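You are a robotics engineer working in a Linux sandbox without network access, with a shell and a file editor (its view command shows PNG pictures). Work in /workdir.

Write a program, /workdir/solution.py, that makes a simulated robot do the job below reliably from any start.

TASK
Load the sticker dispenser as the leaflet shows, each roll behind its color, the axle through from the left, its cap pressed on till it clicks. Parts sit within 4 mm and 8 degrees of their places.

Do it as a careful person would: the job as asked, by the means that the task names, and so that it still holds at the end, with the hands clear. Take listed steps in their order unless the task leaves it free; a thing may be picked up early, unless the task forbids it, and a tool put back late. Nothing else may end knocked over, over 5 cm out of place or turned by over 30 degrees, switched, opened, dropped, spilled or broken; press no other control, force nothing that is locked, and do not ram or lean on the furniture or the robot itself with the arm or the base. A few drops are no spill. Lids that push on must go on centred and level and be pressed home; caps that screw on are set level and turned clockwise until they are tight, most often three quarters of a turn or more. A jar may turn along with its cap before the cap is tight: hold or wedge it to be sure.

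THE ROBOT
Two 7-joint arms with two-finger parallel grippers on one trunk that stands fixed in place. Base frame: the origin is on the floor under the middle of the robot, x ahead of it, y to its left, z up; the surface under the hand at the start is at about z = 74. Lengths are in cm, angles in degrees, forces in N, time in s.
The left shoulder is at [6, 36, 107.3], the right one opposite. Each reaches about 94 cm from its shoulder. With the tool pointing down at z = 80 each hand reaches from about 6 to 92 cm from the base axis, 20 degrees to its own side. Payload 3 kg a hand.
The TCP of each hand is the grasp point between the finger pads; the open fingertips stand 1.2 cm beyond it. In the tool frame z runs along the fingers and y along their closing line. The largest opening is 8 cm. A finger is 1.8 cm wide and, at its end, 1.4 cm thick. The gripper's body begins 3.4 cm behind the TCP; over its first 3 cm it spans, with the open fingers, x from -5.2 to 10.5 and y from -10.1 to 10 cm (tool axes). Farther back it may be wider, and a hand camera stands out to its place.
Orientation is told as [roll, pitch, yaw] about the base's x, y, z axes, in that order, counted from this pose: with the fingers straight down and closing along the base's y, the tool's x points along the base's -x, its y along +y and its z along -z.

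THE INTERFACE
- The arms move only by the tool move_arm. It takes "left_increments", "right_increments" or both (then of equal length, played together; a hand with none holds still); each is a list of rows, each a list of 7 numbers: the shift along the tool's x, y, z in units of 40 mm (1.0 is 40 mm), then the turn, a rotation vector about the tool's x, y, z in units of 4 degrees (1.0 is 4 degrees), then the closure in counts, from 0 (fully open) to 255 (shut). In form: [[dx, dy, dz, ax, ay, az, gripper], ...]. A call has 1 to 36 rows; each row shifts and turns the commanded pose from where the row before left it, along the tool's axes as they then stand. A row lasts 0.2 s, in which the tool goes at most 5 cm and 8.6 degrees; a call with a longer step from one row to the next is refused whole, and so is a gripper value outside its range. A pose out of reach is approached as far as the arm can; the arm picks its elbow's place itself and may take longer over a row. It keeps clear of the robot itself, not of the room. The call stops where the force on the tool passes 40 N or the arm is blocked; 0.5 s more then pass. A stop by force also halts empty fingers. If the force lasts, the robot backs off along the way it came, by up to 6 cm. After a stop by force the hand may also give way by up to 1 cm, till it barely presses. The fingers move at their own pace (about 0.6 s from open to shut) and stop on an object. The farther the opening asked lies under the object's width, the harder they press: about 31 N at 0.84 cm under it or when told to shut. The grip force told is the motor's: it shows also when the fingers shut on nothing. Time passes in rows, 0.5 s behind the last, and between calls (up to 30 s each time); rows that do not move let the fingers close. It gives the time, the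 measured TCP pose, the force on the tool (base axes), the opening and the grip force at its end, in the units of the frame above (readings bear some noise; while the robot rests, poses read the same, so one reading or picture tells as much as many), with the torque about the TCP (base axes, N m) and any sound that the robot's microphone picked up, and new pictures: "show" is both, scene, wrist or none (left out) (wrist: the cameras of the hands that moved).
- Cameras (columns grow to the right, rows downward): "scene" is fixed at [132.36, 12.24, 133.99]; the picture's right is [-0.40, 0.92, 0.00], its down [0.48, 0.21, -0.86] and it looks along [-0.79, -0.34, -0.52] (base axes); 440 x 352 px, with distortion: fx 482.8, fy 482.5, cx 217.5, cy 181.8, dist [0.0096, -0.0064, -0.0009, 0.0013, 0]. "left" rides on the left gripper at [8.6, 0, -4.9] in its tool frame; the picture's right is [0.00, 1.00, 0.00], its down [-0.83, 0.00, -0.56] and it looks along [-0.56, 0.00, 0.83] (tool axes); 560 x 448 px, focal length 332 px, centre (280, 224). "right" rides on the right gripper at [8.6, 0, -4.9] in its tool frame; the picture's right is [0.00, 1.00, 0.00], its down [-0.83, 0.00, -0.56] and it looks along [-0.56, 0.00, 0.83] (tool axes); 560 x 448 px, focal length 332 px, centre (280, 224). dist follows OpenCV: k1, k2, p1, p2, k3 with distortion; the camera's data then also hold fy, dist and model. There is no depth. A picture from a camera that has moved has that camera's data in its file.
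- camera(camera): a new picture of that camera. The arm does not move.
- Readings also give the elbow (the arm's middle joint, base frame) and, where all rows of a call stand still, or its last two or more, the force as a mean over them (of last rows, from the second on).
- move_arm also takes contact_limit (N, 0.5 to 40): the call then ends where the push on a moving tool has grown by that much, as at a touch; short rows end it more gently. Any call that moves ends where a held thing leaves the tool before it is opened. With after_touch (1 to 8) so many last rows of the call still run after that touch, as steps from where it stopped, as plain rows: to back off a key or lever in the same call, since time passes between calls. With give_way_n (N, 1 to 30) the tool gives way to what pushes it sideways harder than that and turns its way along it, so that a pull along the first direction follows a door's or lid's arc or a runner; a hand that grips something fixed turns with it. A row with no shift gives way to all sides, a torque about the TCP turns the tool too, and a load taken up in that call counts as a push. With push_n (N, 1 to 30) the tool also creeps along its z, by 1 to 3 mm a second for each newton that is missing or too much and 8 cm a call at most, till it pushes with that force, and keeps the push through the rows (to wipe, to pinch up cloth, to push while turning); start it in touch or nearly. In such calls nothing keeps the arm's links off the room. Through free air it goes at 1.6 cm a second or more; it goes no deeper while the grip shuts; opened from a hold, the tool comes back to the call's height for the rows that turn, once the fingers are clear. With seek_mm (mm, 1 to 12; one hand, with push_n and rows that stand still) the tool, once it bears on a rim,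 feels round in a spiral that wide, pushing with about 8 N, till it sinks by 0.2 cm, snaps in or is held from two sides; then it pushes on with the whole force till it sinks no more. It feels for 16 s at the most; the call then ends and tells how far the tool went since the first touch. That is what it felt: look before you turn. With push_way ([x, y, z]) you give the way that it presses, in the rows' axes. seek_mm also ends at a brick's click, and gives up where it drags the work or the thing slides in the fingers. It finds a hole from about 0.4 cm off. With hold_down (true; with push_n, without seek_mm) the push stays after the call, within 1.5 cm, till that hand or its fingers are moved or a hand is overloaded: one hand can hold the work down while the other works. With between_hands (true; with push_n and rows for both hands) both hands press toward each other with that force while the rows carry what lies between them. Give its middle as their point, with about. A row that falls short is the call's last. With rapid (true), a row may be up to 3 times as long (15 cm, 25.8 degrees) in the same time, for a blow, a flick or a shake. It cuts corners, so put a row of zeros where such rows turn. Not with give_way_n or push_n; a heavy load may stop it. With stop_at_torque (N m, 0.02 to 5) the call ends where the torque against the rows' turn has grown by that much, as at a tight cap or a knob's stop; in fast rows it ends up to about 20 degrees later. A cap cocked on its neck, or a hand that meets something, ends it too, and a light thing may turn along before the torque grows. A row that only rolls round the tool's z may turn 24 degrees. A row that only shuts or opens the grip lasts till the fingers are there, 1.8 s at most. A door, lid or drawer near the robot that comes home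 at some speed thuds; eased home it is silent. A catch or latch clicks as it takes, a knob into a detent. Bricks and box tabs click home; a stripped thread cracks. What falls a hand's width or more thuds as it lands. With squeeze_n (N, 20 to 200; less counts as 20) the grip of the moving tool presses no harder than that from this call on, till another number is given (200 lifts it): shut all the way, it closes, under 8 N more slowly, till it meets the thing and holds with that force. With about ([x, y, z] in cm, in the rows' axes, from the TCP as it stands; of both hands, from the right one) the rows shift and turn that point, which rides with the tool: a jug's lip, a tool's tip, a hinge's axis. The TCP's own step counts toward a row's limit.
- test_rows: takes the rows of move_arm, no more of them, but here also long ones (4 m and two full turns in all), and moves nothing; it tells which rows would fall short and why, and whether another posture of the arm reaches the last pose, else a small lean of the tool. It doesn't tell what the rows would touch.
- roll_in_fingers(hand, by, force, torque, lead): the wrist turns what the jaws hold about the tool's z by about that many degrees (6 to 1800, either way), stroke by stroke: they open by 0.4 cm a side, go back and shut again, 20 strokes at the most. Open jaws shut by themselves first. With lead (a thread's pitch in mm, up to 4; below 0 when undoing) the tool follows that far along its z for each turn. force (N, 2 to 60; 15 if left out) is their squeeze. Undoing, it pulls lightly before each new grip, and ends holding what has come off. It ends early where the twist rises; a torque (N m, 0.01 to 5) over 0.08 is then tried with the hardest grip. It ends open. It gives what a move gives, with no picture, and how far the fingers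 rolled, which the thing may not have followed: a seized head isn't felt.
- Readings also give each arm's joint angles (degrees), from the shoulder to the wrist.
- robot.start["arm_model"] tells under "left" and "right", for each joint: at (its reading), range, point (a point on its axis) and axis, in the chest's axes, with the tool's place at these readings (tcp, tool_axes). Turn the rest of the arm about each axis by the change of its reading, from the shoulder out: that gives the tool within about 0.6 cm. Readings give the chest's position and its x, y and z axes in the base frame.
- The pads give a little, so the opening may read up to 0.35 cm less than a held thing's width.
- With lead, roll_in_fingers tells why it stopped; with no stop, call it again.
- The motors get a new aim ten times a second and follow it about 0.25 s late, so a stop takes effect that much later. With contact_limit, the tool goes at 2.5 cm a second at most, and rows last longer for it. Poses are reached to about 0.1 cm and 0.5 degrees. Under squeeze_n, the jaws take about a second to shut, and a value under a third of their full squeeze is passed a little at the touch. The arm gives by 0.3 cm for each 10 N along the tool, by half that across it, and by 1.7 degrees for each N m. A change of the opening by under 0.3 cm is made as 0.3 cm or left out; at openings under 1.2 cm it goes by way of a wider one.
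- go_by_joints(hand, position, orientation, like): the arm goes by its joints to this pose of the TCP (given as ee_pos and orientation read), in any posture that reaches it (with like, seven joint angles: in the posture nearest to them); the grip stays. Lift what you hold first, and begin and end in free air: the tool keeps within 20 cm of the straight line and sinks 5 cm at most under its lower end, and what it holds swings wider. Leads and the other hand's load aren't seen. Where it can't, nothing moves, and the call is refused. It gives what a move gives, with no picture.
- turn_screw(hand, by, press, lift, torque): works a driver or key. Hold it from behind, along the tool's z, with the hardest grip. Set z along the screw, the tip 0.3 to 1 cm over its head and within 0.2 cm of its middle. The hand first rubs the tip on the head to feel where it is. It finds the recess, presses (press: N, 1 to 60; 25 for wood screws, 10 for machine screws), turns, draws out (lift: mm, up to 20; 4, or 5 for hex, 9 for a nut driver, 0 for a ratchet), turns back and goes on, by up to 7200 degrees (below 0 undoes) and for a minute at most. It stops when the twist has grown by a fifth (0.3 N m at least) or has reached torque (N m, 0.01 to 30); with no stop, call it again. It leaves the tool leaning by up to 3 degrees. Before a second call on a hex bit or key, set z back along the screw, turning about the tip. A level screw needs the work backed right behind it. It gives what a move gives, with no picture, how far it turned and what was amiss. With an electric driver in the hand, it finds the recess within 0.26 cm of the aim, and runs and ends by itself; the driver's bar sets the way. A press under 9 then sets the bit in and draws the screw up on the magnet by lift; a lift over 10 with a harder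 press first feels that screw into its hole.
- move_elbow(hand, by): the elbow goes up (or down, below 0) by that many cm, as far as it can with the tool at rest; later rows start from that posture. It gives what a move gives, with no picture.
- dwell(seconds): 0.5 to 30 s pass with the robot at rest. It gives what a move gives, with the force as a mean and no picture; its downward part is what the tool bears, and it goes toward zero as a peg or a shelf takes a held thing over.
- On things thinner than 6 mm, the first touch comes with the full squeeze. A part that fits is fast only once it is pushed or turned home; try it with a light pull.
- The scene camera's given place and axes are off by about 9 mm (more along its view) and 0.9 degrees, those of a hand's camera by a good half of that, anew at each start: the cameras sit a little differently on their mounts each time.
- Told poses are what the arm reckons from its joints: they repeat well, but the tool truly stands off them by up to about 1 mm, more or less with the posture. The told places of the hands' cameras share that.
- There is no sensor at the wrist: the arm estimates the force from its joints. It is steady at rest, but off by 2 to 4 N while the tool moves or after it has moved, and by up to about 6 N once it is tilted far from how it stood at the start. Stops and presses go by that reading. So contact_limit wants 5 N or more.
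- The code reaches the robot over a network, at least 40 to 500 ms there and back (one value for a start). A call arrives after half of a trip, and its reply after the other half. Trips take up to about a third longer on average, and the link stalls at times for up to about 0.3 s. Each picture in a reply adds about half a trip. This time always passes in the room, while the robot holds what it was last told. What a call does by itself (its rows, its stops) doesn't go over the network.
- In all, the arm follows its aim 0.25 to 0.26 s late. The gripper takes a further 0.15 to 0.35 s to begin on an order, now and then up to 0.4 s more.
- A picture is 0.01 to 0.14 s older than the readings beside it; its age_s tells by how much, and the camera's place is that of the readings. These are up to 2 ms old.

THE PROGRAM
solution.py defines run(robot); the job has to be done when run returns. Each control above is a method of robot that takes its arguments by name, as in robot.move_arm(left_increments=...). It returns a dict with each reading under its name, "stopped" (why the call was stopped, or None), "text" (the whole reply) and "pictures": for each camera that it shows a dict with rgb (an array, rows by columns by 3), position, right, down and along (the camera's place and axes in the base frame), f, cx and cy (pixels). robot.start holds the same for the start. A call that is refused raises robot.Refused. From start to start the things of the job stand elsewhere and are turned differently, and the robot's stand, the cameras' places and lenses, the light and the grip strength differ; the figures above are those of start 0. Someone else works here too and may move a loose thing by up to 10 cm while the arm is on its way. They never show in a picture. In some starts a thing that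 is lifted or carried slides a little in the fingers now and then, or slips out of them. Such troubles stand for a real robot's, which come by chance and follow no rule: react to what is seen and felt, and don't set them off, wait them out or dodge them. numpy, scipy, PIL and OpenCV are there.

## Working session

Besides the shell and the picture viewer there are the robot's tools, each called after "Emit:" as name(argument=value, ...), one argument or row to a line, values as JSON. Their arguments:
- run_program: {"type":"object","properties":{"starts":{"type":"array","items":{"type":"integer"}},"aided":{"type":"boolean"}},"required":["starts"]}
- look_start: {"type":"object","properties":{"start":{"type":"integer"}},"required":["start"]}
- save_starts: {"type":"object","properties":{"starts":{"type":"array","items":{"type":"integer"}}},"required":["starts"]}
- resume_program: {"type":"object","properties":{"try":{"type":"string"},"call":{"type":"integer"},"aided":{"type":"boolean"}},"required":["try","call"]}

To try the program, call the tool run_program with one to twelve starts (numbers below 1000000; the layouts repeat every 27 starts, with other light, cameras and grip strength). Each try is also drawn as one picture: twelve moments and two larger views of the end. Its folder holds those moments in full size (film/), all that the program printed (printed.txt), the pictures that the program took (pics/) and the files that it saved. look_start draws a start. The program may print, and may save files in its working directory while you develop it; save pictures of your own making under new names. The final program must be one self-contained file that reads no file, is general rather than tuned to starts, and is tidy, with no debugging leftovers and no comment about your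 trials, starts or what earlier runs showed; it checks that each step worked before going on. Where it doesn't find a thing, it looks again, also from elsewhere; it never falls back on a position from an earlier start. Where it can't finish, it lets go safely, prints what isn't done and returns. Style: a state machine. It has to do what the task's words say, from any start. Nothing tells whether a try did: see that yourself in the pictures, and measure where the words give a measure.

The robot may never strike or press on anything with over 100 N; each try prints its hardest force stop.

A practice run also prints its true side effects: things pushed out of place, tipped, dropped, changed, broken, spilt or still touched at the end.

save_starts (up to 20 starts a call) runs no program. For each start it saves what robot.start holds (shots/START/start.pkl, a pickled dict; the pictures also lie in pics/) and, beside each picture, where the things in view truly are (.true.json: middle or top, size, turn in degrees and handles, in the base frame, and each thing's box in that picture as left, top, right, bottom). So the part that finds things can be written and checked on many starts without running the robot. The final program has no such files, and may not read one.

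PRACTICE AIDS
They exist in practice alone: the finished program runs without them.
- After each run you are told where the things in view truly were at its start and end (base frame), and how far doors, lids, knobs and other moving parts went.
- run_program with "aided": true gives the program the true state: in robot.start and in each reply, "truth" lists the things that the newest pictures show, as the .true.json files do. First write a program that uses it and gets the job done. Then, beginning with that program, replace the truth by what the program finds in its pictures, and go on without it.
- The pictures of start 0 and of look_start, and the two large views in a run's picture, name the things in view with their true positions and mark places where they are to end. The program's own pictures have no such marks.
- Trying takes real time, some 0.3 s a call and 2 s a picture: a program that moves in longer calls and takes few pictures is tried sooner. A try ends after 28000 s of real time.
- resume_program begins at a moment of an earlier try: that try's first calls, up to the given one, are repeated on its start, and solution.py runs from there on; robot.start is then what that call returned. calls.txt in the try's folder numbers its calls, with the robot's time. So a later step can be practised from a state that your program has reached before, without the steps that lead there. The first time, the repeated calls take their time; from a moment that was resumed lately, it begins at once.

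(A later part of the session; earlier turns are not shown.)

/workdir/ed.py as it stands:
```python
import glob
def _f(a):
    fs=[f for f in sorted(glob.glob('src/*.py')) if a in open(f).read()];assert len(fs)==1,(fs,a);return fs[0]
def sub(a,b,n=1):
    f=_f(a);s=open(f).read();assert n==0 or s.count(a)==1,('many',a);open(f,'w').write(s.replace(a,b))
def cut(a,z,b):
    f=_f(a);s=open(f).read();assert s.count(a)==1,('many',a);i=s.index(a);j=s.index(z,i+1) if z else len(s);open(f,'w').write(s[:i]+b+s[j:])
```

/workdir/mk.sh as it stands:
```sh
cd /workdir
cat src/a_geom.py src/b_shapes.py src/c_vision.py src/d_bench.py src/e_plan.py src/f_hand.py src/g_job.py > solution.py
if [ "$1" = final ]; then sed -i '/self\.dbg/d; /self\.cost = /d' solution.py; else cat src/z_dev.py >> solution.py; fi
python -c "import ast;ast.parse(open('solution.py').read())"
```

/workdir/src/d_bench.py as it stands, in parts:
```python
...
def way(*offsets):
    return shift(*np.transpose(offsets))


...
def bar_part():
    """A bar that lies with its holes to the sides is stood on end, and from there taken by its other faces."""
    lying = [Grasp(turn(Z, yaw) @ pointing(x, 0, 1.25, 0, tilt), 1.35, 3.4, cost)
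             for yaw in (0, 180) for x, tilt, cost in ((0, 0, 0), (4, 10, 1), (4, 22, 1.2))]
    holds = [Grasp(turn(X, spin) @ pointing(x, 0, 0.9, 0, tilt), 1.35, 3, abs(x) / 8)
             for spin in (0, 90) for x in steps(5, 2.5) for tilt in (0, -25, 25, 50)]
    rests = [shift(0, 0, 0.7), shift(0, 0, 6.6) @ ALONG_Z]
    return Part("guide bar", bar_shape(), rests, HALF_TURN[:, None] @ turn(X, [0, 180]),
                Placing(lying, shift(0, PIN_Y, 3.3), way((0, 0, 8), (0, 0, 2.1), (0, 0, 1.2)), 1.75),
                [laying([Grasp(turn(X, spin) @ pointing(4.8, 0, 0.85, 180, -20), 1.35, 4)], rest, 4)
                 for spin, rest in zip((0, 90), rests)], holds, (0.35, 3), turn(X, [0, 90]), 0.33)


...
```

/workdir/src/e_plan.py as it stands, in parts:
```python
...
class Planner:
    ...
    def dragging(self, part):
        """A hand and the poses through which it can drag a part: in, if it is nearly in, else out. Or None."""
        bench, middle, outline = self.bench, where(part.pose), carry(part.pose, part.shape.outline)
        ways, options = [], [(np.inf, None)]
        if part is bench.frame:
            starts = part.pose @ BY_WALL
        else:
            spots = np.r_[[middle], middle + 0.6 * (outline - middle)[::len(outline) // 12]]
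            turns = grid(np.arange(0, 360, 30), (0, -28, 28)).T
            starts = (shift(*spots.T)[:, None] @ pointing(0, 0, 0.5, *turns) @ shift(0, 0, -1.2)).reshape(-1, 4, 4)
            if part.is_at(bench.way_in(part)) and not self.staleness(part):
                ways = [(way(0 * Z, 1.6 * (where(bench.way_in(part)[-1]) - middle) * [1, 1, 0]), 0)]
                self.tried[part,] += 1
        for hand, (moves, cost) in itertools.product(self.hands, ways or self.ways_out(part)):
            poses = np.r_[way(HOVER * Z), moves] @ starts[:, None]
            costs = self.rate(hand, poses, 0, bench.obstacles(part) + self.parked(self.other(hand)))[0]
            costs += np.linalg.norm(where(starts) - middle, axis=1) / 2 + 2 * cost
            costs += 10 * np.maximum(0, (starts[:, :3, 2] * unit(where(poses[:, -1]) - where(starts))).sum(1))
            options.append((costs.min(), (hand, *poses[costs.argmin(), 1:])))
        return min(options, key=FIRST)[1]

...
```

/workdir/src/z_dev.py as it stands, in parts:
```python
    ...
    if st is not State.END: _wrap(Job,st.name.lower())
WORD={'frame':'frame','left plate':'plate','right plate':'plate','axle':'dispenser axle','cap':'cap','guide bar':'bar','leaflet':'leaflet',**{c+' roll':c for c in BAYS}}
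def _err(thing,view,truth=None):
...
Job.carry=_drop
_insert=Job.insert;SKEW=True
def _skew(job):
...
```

```bash
cd /workdir && for r in 427 435 438; do echo == $r; awk '/SKEW/{p=1} p{print}' runs/039_start$r/log.txt | grep -E "SKEW|LOCATE|PLANNED|##|DRAG" | sed -E 's/\((left|right) hand\)//; s/, as far.*//; s/ \[[^][]*\[[^][]*\]\]//; s/guide bar//; s/  */ /g'| cut -c1-110 | head -14; done;  awk '/SKEW/{p=1} p{print}' runs/039_start427/log.txt | grep -A9 "^DRAG" | grep " mo " | cut -c1-90 | head -20
```

```text
== 427
## SKEW [-0.42 0. -0.5 ] 1.3541667968171458
## Setback in VERIFY: the is not to be seen in its place
LOCATE 55 4 0.69 err [-0.09 0.07 0.06] yaw -0.2 tilt 0.0/0 [34.07 -8.21 79.06]
DRAG
LOCATE 56 4 0.22 err [ 1.55 76.9 2.07] yaw -6.0 tilt 0.4/0 [31.57 -6.57 74.52]
LOCATE 57 6 0.35 err [ 17.21 28.86 -74.63] yaw -11.7 tilt 12.5/0 [ 51.99 -34.35 76.59]
LOCATE 58 4 0.22 err [ 6.73 74.71 23.27] yaw -7.7 tilt 3.0/0 [34.42 -7.56 76.89]
LOCATE 59 6 0.30 err [-8.77 52. 62.88] yaw -5.1 tilt 0.8/0 [ 46.57 -36.1 75.82]
LOCATE 60 4 0.25 err [-9.46 48.74 65.15] yaw -5.7 tilt -0.0/0 [ 46.64 -36.21 75.61]
LOCATE 61 6 0.23 err [ -1.84 72.97 -10.58] yaw -6.4 tilt 1.1/0 [43.84 -7.7 73.77]
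LOCATE 62 4 0.31 err [ -2.09 55.8 -48.8 ] yaw -5.9 tilt -0.5/0 [43.14 -6.03 74.15]
LOCATE 63 6 0.38 err [ 7.24 35.43 74.56] yaw -16.1 tilt -10.9/0 [ 72.11 -34.8 75.12]
LOCATE 64 4 0.26 err [12.75 44.44 68.17] yaw -16.7 tilt -7.0/0 [ 71.97 -35.18 74.44]
LOCATE 65 6 0.39 err [ 4.69 32.59 76.03] yaw -23.3 tilt -15.2/0 [ 72.01 -34.86 75.1 ]
== 435
## SKEW [-0.19 0.32 -0.5 ] -1.4805031927702004
## Setback in VERIFY: the is not to be seen in its place
LOCATE 57 4 0.40 err [-17.17 -10.64 -12.24] yaw -39.5 tilt -14.2/90 [ 67.46 -38.19 75.12]
LOCATE 58 4 0.23 err [-6.74 -0.97 -1.85] yaw 5.9 tilt 1.2/90 [ 52.7 -29.42 74.66]
LOCATE 59 6 0.45 err [-20.09 -10.44 -12.39] yaw -40.1 tilt -13.5/90 [ 70.15 -38.24 75.46]
LOCATE 60 4 0.26 err [ 5.25 3.18 -1.58] yaw 3.5 tilt -1.9/90 [ 53.7 -26.35 78.99]
LOCATE 61 6 0.48 err [-20.36 -11.16 -11.45] yaw -39.9 tilt -9.4/90 [ 70.21 -38.3 75.19]
LOCATE 62 4 0.23 err [ 5.4 2.98 -1.9 ] yaw 3.0 tilt 0.4/90 [ 53.79 -26.31 79.12]
LOCATE 63 6 0.35 err [-6.28 12.78 -0.09] yaw 44.6 tilt -0.3/90 [ 41.86 -35.9 74.51]
LOCATE 64 4 0.27 err [ 5.07 -1.08 -1.79] yaw 0.9 tilt 0.5/90 [ 51.06 -28.53 74.83]
LOCATE 65 6 0.45 err [ 0.05 0.08 -0.17] yaw -0.5 tilt -0.1/90 [ 48.8 -23.75 75.83]
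LOCATE 66 4 0.46 err [ 0.03 0. -0.11] yaw -0.6 tilt 0.0/90 [ 48.84 -23.7 75.9 ]
PLANNED right turn[] 0 [ 47.19 -21.81 76.8 ] -> [42. -6. 74.] -90 1s
LOCATE 68 4 0.54 err [-0.1 0. -0.04] yaw -0.3 tilt 0.0/90 [41.35 -6.6 74.7 ]
== 438
## SKEW [ 0.32 -0.24 -0.5 ] -0.409040493131237
## Setback in VERIFY: the is not to be seen in its place
LOCATE 53 4 0.37 err [0.14 0.31 0.18] yaw -0.3 tilt 0.4/19 [39.92 -7.25 79.31]
LOCATE 54 6 0.44 err [ 0.18 -1.11 0.09] yaw -0.3 tilt -0.5/19 [39.9 -7.29 77.9 ]
LOCATE 55 4 0.37 err [ 0.08 -0.06 0.08] yaw -0.2 tilt -0.1/19 [40.14 -7.18 78.9 ]
LOCATE 56 6 0.54 err [ 0.11 -0.18 0.1 ] yaw -0.4 tilt 0.4/19 [40.28 -7.2 78.88]
LOCATE 57 4 0.37 err [ 0.06 0.15 -0.1 ] yaw -0.1 tilt -0.0/19 [40.23 -7.15 78.87]
LOCATE 58 6 0.49 err [ 0.09 0.12 -0.13] yaw -0.1 tilt -0.0/19 [40.2 -7.18 78.84]
LOCATE 59 4 0.39 err [ 0.09 0.06 -0.09] yaw -0.3 tilt -0.0/19 [40.14 -7.19 78.89]
DRAG
LOCATE 60 4 0.49 err [-0.08 0. -0.04] yaw 0.0 tilt 0.0/90 [34.29 -8.09 74.7 ]
PLANNED left turn[1] 0 [32.49 -3.64 75.55] -> [ 60. -24. 74.] 150 1s
PLANNED right 2 [ 61.25 -24.64 84.6 ] -> [43.14 -7.2 73.99] -85 0s
## The dispenser is loaded.
  351 mo r 617.4 [33.16, -7.79, 89.23] F [-0.3, 1.5, 0.4] g 0.0   
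  352 mo r 624.2 [33.07, -7.74, 81.12] F [-1.1, 1.0, -0.8] g 0.0  row 30 (right hand): TOU
  353 mo r 625.6 [33.28, -7.19, 80.34] F [-0.3, -0.1, -0.2] g 0.0   thud
  354 mo r 627.5 [33.3, -7.21, 89.33] F [0.3, 1.6, -1.0] g 0.0   
  357 mo r 632.8 [29.11, -13.18, 97.11] F [-0.5, 2.5, -0.9] g 7.97   
```

```bash
cd /workdir && NV=4 python rc.py 039_435:57,66
```

```text
(no output)
```

View /workdir/v/a.png

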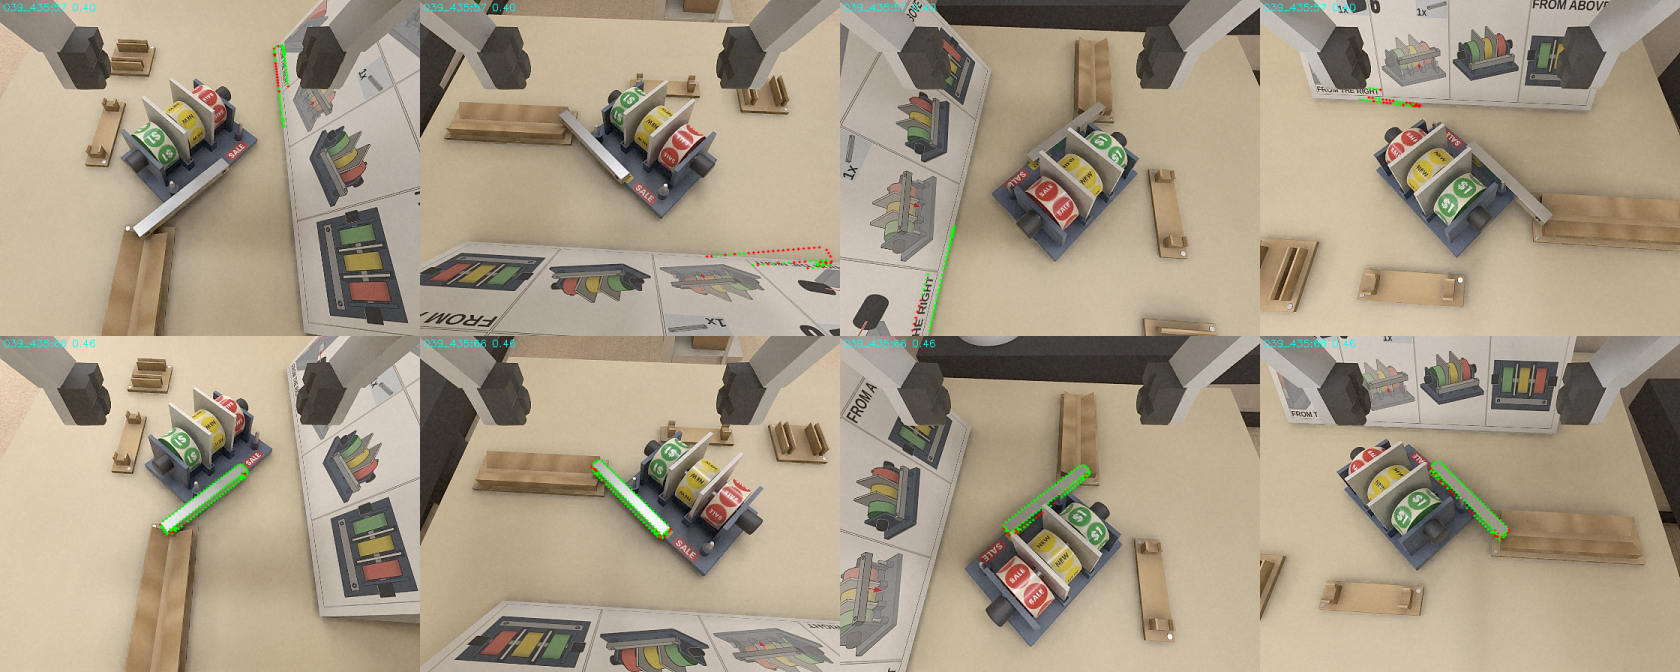

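```bash
cd /workdir && cat > q.py <<'E'
from ed import *
sub("way((0, 0, 8), (0, 0, 2.1), (0, 0, 1.2))","way((0, 0, 8), (0, 0, 2.1), (0, 0, 1.0))")
sub("axis=1) / 2 + 2 * cost\n","axis=1) / 2 + 60 * (1 + starts[:, 2, 2]) + 2 * cost\n")
sub("SKEW=True","SKEW=False")
E
python q.py; sh mk.sh; awk 'length>120' src/[a-g]*.py
```

```text
(no output)
```

Emit:
run_program(
  starts=[427,442,443,444,445,446,447,448,449,450,451,452],
  aided=true,
)

```text
start 427: the program ran to its end; ended at 1055 s after 587 calls; force stops 1, the hardest at 40 N; side effects: sticker cap on the floor; picture: runs/040_start427/film.png
truly, at the start (base frame, cm): dispenser frame middle [60.9, -24.8, 77.0], turned 93.0 degrees; green sticker roll middle [35.3, -22.7, 77.7], turned -30.0 degrees; yellow sticker roll middle [47.2, -21.6, 77.7], turned -30.0 degrees; red sticker roll middle [41.3, -22.2, 77.7], turned -29.0 degrees; spacer plate middle [79.6, -10.7, 78.3], turned -175.0 degrees; spacer plate middle [75.2, -11.1, 78.3], turned -175.0 degrees; dispenser axle middle [62.4, -11.6, 76.3], turned -85.0 degrees; guide bar middle [62.8, -2.3, 74.7], turned 22.0 degrees; axle cap middle [46.5, -5.6, 75.0], turned 124.0 degrees; leaflet middle [58.4, -45.4, 87.3], turned -175.0 degrees
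truly, at the end (base frame, cm): dispenser frame middle [37.5, -7.4, 77.0], turned -85.0 degrees; green sticker roll middle [38.6, -3.4, 78.3], turned -175.0 degrees; yellow sticker roll middle [38.9, -7.4, 78.3], turned -175.0 degrees; red sticker roll middle [39.3, -11.3, 78.3], turned -175.0 degrees; spacer plate middle [38.7, -5.3, 78.9], turned 95.0 degrees; spacer plate middle [39.1, -9.3, 78.9], turned -84.0 degrees; dispenser axle middle [38.9, -7.2, 78.3], turned 5.0 degrees; guide bar middle [62.8, -2.3, 74.7], turned 22.0 degrees
Setback in GRASP: stopped in row 1 (left hand): the force on the tool passed its limit at 40 N (the readings are from after the stop); the commanded p
Not in place: cap, guide bar

start 442: the program ran to its end; ended at 694 s after 386 calls; force stops 0; side effects: none; picture: runs/040_start442/film.png
truly, at the start (base frame, cm): dispenser frame middle [65.1, -11.0, 77.0], turned 101.0 degrees; green sticker roll middle [33.6, -11.2, 77.7], turned -30.0 degrees; yellow sticker roll middle [45.6, -10.2, 77.7], turned -30.0 degrees; red sticker roll middle [39.6, -10.7, 77.7], turned -29.0 degrees; spacer plate middle [78.0, 0.8, 78.3], turned -175.0 degrees; spacer plate middle [73.5, 0.4, 78.3], turned -175.0 degrees; dispenser axle middle [60.7, -0.2, 76.3], turned -85.0 degrees; guide bar middle [46.2, 9.4, 74.7], turned -40.0 degrees; axle cap middle [39.0, 1.3, 75.0], turned 88.0 degrees; leaflet middle [62.8, -33.1, 87.3], turned -173.0 degrees
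truly, at the end (base frame, cm): dispenser frame middle [60.1, -13.1, 77.0], turned -16.0 degrees; green sticker roll middle [56.8, -10.8, 78.3], turned -106.0 degrees; yellow sticker roll middle [60.5, -11.8, 78.4], turned 74.0 degrees; red sticker roll middle [64.4, -12.9, 78.4], turned -106.0 degrees; spacer plate middle [62.5, -12.4, 78.9], turned -16.0 degrees; spacer plate middle [58.6, -11.2, 78.9], turned 164.0 degrees; dispenser axle middle [60.4, -11.7, 78.3], turned 74.0 degrees; guide bar middle [59.3, -16.4, 77.3], turned 164.0 degrees; axle cap middle [67.4, -13.7, 78.3], turned 74.0 degrees
Setback in APPROACH: the frame is not where it should be
Setback in GRASP: stopped in row 6 (left hand): the held thing left the tool; the commanded pose is now the measured one
The dispenser is loaded.

start 443: the program did not end by itself; ended at 312 s after 114 calls; force stops 1, the hardest at 40 N; side effects: none; picture: runs/040_start443/film.png
truly, at the start (base frame, cm): dispenser frame middle [70.8, -18.8, 77.0], turned 4.0 degrees; green sticker roll middle [41.7, -13.0, 77.7], turned -34.0 degrees; yellow sticker roll middle [53.7, -12.7, 77.7], turned -34.0 degrees; red sticker roll middle [47.7, -12.9, 77.7], turned -33.0 degrees; spacer plate middle [86.7, -4.0, 78.3], turned -179.0 degrees; spacer plate middle [82.2, -4.1, 78.3], turned -179.0 degrees; dispenser axle middle [69.4, -3.8, 76.3], turned -89.0 degrees; guide bar middle [43.6, -1.7, 74.7], turned -176.0 degrees; axle cap middle [63.9, 4.9, 75.0], turned 70.0 degrees; leaflet middle [65.5, -38.8, 87.3], turned 179.0 degrees
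truly, at the end (base frame, cm): dispenser frame middle [76.9, -15.7, 77.0], turned -79.0 degrees; green sticker roll middle [41.7, -13.0, 77.7], turned -34.0 degrees; yellow sticker roll middle [53.7, -12.7, 77.7], turned -34.0 degrees; red sticker roll middle [47.7, -12.9, 77.7], turned -33.0 degrees; spacer plate middle [86.7, -4.0, 78.3], turned -179.0 degrees; spacer plate middle [82.2, -4.1, 78.3], turned -179.0 degrees; dispenser axle middle [69.4, -3.8, 76.3], turned -89.0 degrees; guide bar middle [43.6, -1.7, 74.7], turned -176.0 degrees; axle cap middle [63.9, 4.9, 75.0], turned 70.0 degrees; leaflet middle [65.5, -38.8, 87.3], turned 179.0 degrees; blueberry lip balm middle [112.7, -13.7, 80.6], turned -179.0 degrees; blueberry lip balm middle [112.8, -19.7, 80.6], turned -179.0 degrees
Setback in DRAG: stopped in row 4 (right hand): the force on the tool passed its limit at 40 N (the readings are from after the stop); the commanded p

start 444: the program ran to its end; ended at 505 s after 291 calls; force stops 0; side effects: none; picture: runs/040_start444/film.png
truly, at the start (base frame, cm): dispenser frame middle [78.5, -20.3, 77.0], turned -13.0 degrees; green sticker roll middle [37.6, -16.7, 77.7], turned -32.0 degrees; yellow sticker roll middle [49.6, -16.1, 77.7], turned -32.0 degrees; red sticker roll middle [43.6, -16.4, 77.7], turned -31.0 degrees; spacer plate middle [82.3, -6.3, 78.3], turned -177.0 degrees; spacer plate middle [77.9, -6.6, 78.3], turned -177.0 degrees; dispenser axle middle [65.0, -6.7, 76.3], turned -87.0 degrees; guide bar middle [56.7, 3.2, 74.7], turned 72.0 degrees; axle cap middle [58.9, -17.5, 75.0], turned -151.0 degrees; leaflet middle [64.8, -41.0, 87.3], turned -176.0 degrees
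truly, at the end (base frame, cm): dispenser frame middle [45.4, -1.5, 77.0], turned -90.0 degrees; green sticker roll middle [46.8, 2.6, 78.3], turned 0.0 degrees; yellow sticker roll middle [46.8, -1.5, 78.3], turned -180.0 degrees; red sticker roll middle [46.8, -5.7, 78.3], turned 0.0 degrees; spacer plate middle [46.7, 0.5, 78.9], turned -90.0 degrees; spacer plate middle [46.8, -3.4, 78.9], turned 90.0 degrees; dispenser axle middle [46.8, -1.3, 78.3], turned 0.0 degrees; guide bar middle [41.9, -1.5, 77.3], turned 90.0 degrees; axle cap middle [46.8, -8.6, 78.3], turned -180.0 degrees
The dispenser is loaded.

start 445: the program ran to its end; ended at 669 s after 427 calls; force stops 0; side effects: none; picture: runs/040_start445/film.png
truly, at the start (base frame, cm): dispenser frame middle [59.0, -15.1, 77.0], turned -2.0 degrees; green sticker roll middle [28.9, -13.5, 77.7], turned -33.0 degrees; yellow sticker roll middle [40.9, -13.1, 77.7], turned -33.0 degrees; red sticker roll middle [34.9, -13.3, 77.7], turned -32.0 degrees; spacer plate middle [73.8, -3.9, 78.3], turned -178.0 degrees; spacer plate middle [69.4, -4.0, 78.3], turned -178.0 degrees; dispenser axle middle [56.5, -3.9, 76.3], turned -88.0 degrees; guide bar middle [69.6, 6.2, 74.7], turned -160.0 degrees; axle cap middle [49.2, 6.2, 75.0], turned -59.0 degrees; leaflet middle [62.3, -38.5, 87.3], turned -178.0 degrees
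truly, at the end (base frame, cm): dispenser frame middle [58.8, -18.6, 77.0], turned -15.0 degrees; green sticker roll middle [55.2, -16.2, 78.4], turned 75.0 degrees; yellow sticker roll middle [58.9, -17.2, 78.4], turned 75.0 degrees; red sticker roll middle [62.9, -18.3, 78.4], turned 75.0 degrees; spacer plate middle [61.1, -17.8, 78.9], turned -15.0 degrees; spacer plate middle [57.2, -16.8, 78.9], turned -15.0 degrees; dispenser axle middle [59.0, -17.2, 78.3], turned 75.0 degrees; guide bar middle [57.8, -21.9, 77.3], turned 165.0 degrees; axle cap middle [66.0, -19.1, 78.3], turned 75.0 degrees
Setback in CARRY: stopped (right hand): the held thing left the tool; the commanded pose is now the measured one
Setback in INSERT: the left plate does not go in
Setback in GRASP: stopped in row 4 (left hand): the held thing left the tool; the commanded pose is now the measured one
The dispenser is loaded.

start 446: the program ran to its end; ended at 553 s after 319 calls; force stops 0; side effects: none; picture: runs/040_start446/film.png
truly, at the start (base frame, cm): dispenser frame middle [61.1, -22.1, 77.0], turned 15.0 degrees; green sticker roll middle [31.2, -15.6, 77.7], turned -36.0 degrees; yellow sticker roll middle [43.2, -15.9, 77.7], turned -36.0 degrees; red sticker roll middle [37.2, -15.8, 77.7], turned -35.0 degrees; spacer plate middle [76.6, -8.6, 78.3], turned 179.0 degrees; spacer plate middle [72.1, -8.5, 78.3], turned 179.0 degrees; dispenser axle middle [59.4, -7.6, 76.3], turned -91.0 degrees; guide bar middle [35.0, -6.1, 74.7], turned -32.0 degrees; axle cap middle [44.0, -2.4, 75.0], turned 106.0 degrees; leaflet middle [55.8, -41.7, 87.3], turned 177.0 degrees; cherry lip balm middle [102.7, 4.6, 80.6], turned 179.0 degrees; cherry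 lip balm middle [102.5, -1.4, 80.6], turned 179.0 degrees
truly, at the end (base frame, cm): dispenser frame middle [56.8, -21.3, 77.0], turned -25.0 degrees; green sticker roll middle [53.6, -18.2, 78.4], turned 65.0 degrees; yellow sticker roll middle [57.3, -20.0, 78.3], turned 65.0 degrees; red sticker roll middle [61.0, -21.7, 78.3], turned 65.0 degrees; spacer plate middle [59.2, -20.9, 78.9], turned 155.0 degrees; spacer plate middle [55.6, -19.2, 78.9], turned 155.0 degrees; dispenser axle middle [57.3, -20.0, 78.3], turned 65.0 degrees; guide bar middle [55.4, -24.3, 77.3], turned 155.0 degrees; axle cap middle [63.9, -23.1, 78.3], turned -115.0 degrees
The dispenser is loaded.

start 447: the program ran to its end; ended at 645 s after 362 calls; force stops 0; side effects: none; picture: runs/040_start447/film.png
truly, at the start (base frame, cm): dispenser frame middle [58.9, -23.1, 77.0], turned -109.0 degrees; green sticker roll middle [28.8, -16.5, 77.7], turned -38.0 degrees; yellow sticker roll middle [40.8, -17.2, 77.7], turned -38.0 degrees; red sticker roll middle [34.8, -16.9, 77.7], turned -37.0 degrees; spacer plate middle [74.4, -11.0, 78.3], turned 177.0 degrees; spacer plate middle [69.9, -10.7, 78.3], turned 177.0 degrees; dispenser axle middle [57.2, -9.5, 76.3], turned -93.0 degrees; guide bar middle [46.3, -5.7, 74.7], turned -88.0 degrees; axle cap middle [52.5, -3.2, 75.0], turned 57.0 degrees; leaflet middle [52.4, -44.2, 87.3], turned 178.0 degrees
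truly, at the end (base frame, cm): dispenser frame middle [53.2, -23.3, 77.0], turned -20.0 degrees; green sticker roll middle [49.9, -20.6, 78.3], turned 70.0 degrees; yellow sticker roll middle [53.7, -22.0, 78.4], turned 70.0 degrees; red sticker roll middle [57.6, -23.4, 78.4], turned 70.0 degrees; spacer plate middle [55.6, -22.7, 78.9], turned 160.0 degrees; spacer plate middle [51.8, -21.2, 78.9], turned -20.0 degrees; dispenser axle middle [53.5, -21.9, 78.3], turned 70.0 degrees; guide bar middle [52.0, -26.5, 77.3], turned -20.0 degrees; axle cap middle [60.4, -24.4, 78.3], turned 70.0 degrees
Setback in INSERT: stopped in row 7 (left hand): the held thing left the tool; the commanded pose is now the measured one
Setback in CARRY: stopped (right hand): the held thing left the tool; the commanded pose is now the measured one
The dispenser is loaded.

start 448: the program ran to its end; ended at 525 s after 328 calls; force stops 0; side effects: none; picture: runs/040_start448/film.png
truly, at the start (base frame, cm): dispenser frame middle [63.6, -17.9, 77.0], turned -65.0 degrees; green sticker roll middle [32.6, -16.2, 77.7], turned -31.0 degrees; yellow sticker roll middle [44.6, -15.5, 77.7], turned -31.0 degrees; red sticker roll middle [38.6, -15.9, 77.7], turned -30.0 degrees; spacer plate middle [77.3, -5.4, 78.3], turned -176.0 degrees; spacer plate middle [72.8, -5.7, 78.3], turned -176.0 degrees; dispenser axle middle [60.0, -5.9, 76.3], turned -86.0 degrees; guide bar middle [61.5, 4.7, 74.7], turned -85.0 degrees; axle cap middle [51.2, 2.7, 75.0], turned 109.0 degrees; leaflet middle [61.2, -41.0, 87.3], turned -179.0 degrees; cherry lip balm middle [102.1, 9.9, 80.6], turned -176.0 degrees; cherry lip balm middle [102.5, 4.0, 80.6], turned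 -176.0 degrees
truly, at the end (base frame, cm): dispenser frame middle [58.5, -20.1, 77.0], turned -15.0 degrees; green sticker roll middle [55.2, -17.7, 78.4], turned 75.0 degrees; yellow sticker roll middle [58.9, -18.7, 78.3], turned 75.0 degrees; red sticker roll middle [62.8, -19.8, 78.4], turned 75.0 degrees; spacer plate middle [60.8, -19.3, 78.9], turned 164.0 degrees; spacer plate middle [57.0, -18.2, 78.9], turned 165.0 degrees; dispenser axle middle [58.8, -18.7, 78.3], turned 75.0 degrees; guide bar middle [57.6, -23.3, 77.3], turned 164.0 degrees; axle cap middle [65.8, -20.6, 78.3], turned -105.0 degrees
Setback in GRASP: stopped in row 4 (right hand): the held thing left the tool; the commanded pose is now the measured one
The dispenser is loaded.

start 449: the program ran to its end; ended at 529 s after 304 calls; force stops 0; side effects: none; picture: runs/040_start449/film.png
truly, at the start (base frame, cm): dispenser frame middle [78.8, -5.8, 77.0], turned 43.0 degrees; green sticker roll middle [52.5, -20.6, 77.7], turned 3.0 degrees; yellow sticker roll middle [61.9, -13.2, 77.7], turned 3.0 degrees; red sticker roll middle [57.2, -16.9, 77.7], turned 4.0 degrees; spacer plate middle [83.1, 13.6, 78.3], turned -142.0 degrees; spacer plate middle [79.6, 10.8, 78.3], turned -142.0 degrees; dispenser axle middle [69.2, 3.4, 76.3], turned -52.0 degrees; guide bar middle [54.7, 6.2, 74.7], turned -164.0 degrees; axle cap middle [55.2, -2.7, 75.0], turned 22.0 degrees; leaflet middle [86.2, -24.7, 87.3], turned -138.0 degrees
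truly, at the end (base frame, cm): dispenser frame middle [46.6, -6.9, 77.0], turned -65.0 degrees; green sticker roll middle [46.1, -2.7, 78.3], turned 25.0 degrees; yellow sticker roll middle [47.9, -6.5, 78.4], turned 25.0 degrees; red sticker roll middle [49.4, -9.8, 78.3], turned -155.0 degrees; spacer plate middle [48.7, -8.1, 78.9], turned -65.0 degrees; spacer plate middle [47.0, -4.5, 78.9], turned 115.0 degrees; dispenser axle middle [47.8, -6.2, 78.3], turned 25.0 degrees; guide bar middle [43.5, -8.3, 77.3], turned 115.0 degrees; axle cap middle [50.8, -12.8, 78.3], turned -155.0 degrees
The dispenser is loaded.

start 450: the program ran to its end; ended at 504 s after 293 calls; force stops 0; side effects: none; picture: runs/040_start450/film.png
truly, at the start (base frame, cm): dispenser frame middle [69.1, -12.5, 77.0], turned -143.0 degrees; green sticker roll middle [40.8, -10.5, 77.7], turned -30.0 degrees; yellow sticker roll middle [52.7, -9.4, 77.7], turned -30.0 degrees; red sticker roll middle [46.8, -10.0, 77.7], turned -29.0 degrees; spacer plate middle [85.1, 1.5, 78.3], turned -175.0 degrees; spacer plate middle [80.7, 1.1, 78.3], turned -175.0 degrees; dispenser axle middle [67.9, 0.6, 76.3], turned -85.0 degrees; guide bar middle [67.9, 12.2, 74.7], turned -102.0 degrees; axle cap middle [50.9, 2.4, 75.0], turned 99.0 degrees; leaflet middle [68.2, -33.6, 87.3], turned -176.0 degrees
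truly, at the end (base frame, cm): dispenser frame middle [41.9, 4.8, 77.0], turned 95.0 degrees; green sticker roll middle [40.8, 0.6, 78.3], turned -175.0 degrees; yellow sticker roll middle [40.5, 4.5, 78.4], turned -175.0 degrees; red sticker roll middle [40.1, 8.8, 78.3], turned 5.0 degrees; spacer plate middle [40.3, 6.6, 78.9], turned 95.0 degrees; spacer plate middle [40.6, 2.6, 78.9], turned 95.0 degrees; dispenser axle middle [40.5, 4.5, 78.3], turned -175.0 degrees; guide bar middle [45.2, 5.0, 77.3], turned -85.0 degrees; axle cap middle [39.9, 11.7, 78.3], turned 5.0 degrees
The dispenser is loaded.

start 451: the program ran to its end; ended at 976 s after 558 calls; force stops 0; side effects: none; picture: runs/040_start451/film.png
truly, at the start (base frame, cm): dispenser frame middle [67.0, -19.7, 77.0], turned -7.0 degrees; green sticker roll middle [27.6, -15.2, 77.7], turned -37.0 degrees; yellow sticker roll middle [39.6, -15.6, 77.7], turned -37.0 degrees; red sticker roll middle [33.6, -15.4, 77.7], turned -36.0 degrees; spacer plate middle [73.1, -8.7, 78.3], turned 178.0 degrees; spacer plate middle [68.6, -8.6, 78.3], turned 178.0 degrees; dispenser axle middle [55.9, -7.6, 76.3], turned -92.0 degrees; guide bar middle [57.2, 5.4, 74.7], turned 16.0 degrees; axle cap middle [50.6, -21.4, 75.0], turned 166.0 degrees; leaflet middle [60.1, -37.7, 87.3], turned 175.0 degrees
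truly, at the end (base frame, cm): dispenser frame middle [43.1, -3.2, 77.0], turned -90.0 degrees; green sticker roll middle [44.6, 0.5, 78.3], turned 0.0 degrees; yellow sticker roll middle [44.5, -3.1, 78.4], turned 0.0 degrees; red sticker roll middle [44.5, -7.3, 78.3], turned 180.0 degrees; spacer plate middle [44.5, -1.2, 78.9], turned -90.0 degrees; spacer plate middle [44.5, -5.2, 78.9], turned 90.0 degrees; dispenser axle middle [44.5, -3.1, 78.3], turned 0.0 degrees; guide bar middle [39.7, -3.2, 77.3], turned -90.0 degrees; axle cap middle [44.5, -10.4, 78.3], turned 180.0 degrees
Setback in APPROACH: the frame is not where it should be
Setback in APPROACH: the axle is not where it should be
Setback in THREAD: the axle is not in the fingers
Setback in APPROACH: the cap is not where it should be
The dispenser is loaded.

start 452: the program ran to its end; ended at 556 s after 293 calls; force stops 0; side effects: none; picture: runs/040_start452/film.png
truly, at the start (base frame, cm): dispenser frame middle [55.5, -28.2, 77.0], turned 31.0 degrees; green sticker roll middle [29.2, -24.0, 77.7], turned -35.0 degrees; yellow sticker roll middle [41.2, -24.1, 77.7], turned -35.0 degrees; red sticker roll middle [35.2, -24.0, 77.7], turned -34.0 degrees; spacer plate middle [74.5, -16.2, 78.3], turned 180.0 degrees; spacer plate middle [70.0, -16.2, 78.3], turned 180.0 degrees; dispenser axle middle [57.2, -15.5, 76.3], turned -90.0 degrees; guide bar middle [62.7, -4.4, 74.7], turned 37.0 degrees; axle cap middle [53.4, -8.9, 75.0], turned -57.0 degrees; leaflet middle [56.9, -50.1, 87.3], turned 177.0 degrees
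truly, at the end (base frame, cm): dispenser frame middle [42.5, -10.1, 77.0], turned -90.0 degrees; green sticker roll middle [43.8, -6.2, 78.3], turned 0.0 degrees; yellow sticker roll middle [43.9, -10.1, 78.3], turned 0.0 degrees; red sticker roll middle [43.9, -14.2, 78.3], turned 0.0 degrees; spacer plate middle [43.8, -8.1, 78.9], turned -90.0 degrees; spacer plate middle [43.8, -12.1, 78.9], turned 90.0 degrees; dispenser axle middle [43.9, -9.9, 78.3], turned 0.0 degrees; guide bar middle [39.0, -10.1, 77.3], turned 90.0 degrees; axle cap middle [43.9, -17.2, 78.3], turned 0.0 degrees
The dispenser is loaded.
```

```bash
cd /workdir; ls; ls runs | tail -15; wc -l src/*.py; cat lg.sh; cat mk.sh
```

```text
ba.py
cal1.pkl
dv.py
ed.py
f2.py
f3.py
fitdim.py
fn.sh
frame0.pkl
frame1.pkl
hand.py
kin.py
lay.py
lg.sh
mc.sh
mk.sh
mn.py
mock.py
old
pads.pkl
par.sh
pics
q.py
q2.py
rc.py
rect.py
runs
shots
solution.py
src
start0
sv.py
svall.sh
t1.py
t10.py
t11.py
t11.sh
t12.py
t13.py
t14.py
t15.py
t16.py
t17.py
t18.py
t19.py
t2.py
t20.py
t21.py
t22.py
t23.py
t24.py
t25.py
t26.py
t27.py
t28.py
t29.py
t3.py
t30.py
t31.py
t32.py
t33.py
t34.py
t35.py
t36.py
t37.py
t38.py
t39.py
t4.py
t40.py
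t41.py
t42.py
t43.py
t44.py
t45.py
t46.py
t47.py
t48.py
t49.py
t5.py
t50.py
t51.py
t52.py
t6.py
t7.py
t8.py
t9.py
tr.py
v
vs.py
039_start435
039_start438
039_start441
040_start427
040_start442
040_start443
040_start444
040_start445
040_start446
040_start447
040_start448
040_start449
040_start450
040_start451
040_start452
   156 src/a_geom.py
   242 src/b_shapes.py
   298 src/c_vision.py
   367 src/d_bench.py
   360 src/e_plan.py
   110 src/f_hand.py
   440 src/g_job.py
   105 src/z_dev.py
  2078 total
for d in runs/$(echo $1 | sed 's/_\([0-9]\)/_start\1/')*/; do echo "== $d"; grep -E "${3:-##|PLANNED|REFUSED|snap|LOCATE|DRAG|limit}" $d/log.txt | sed -E 's/ ?\((left|right) hand\)//; s/ \[[^][]*\[[^][]*\]\]//; s/\(the readings.*//; s/; the commanded.*//; s/Setback in //; s/  */ /g' | cut -c1-${2:-150}; done
cd /workdir
cat src/a_geom.py src/b_shapes.py src/c_vision.py src/d_bench.py src/e_plan.py src/f_hand.py src/g_job.py > solution.py
if [ "$1" = final ]; then sed -i '/self\.dbg/d; /self\.cost = /d' solution.py; else cat src/z_dev.py >> solution.py; fi
python -c "import ast;ast.parse(open('solution.py').read())"
```

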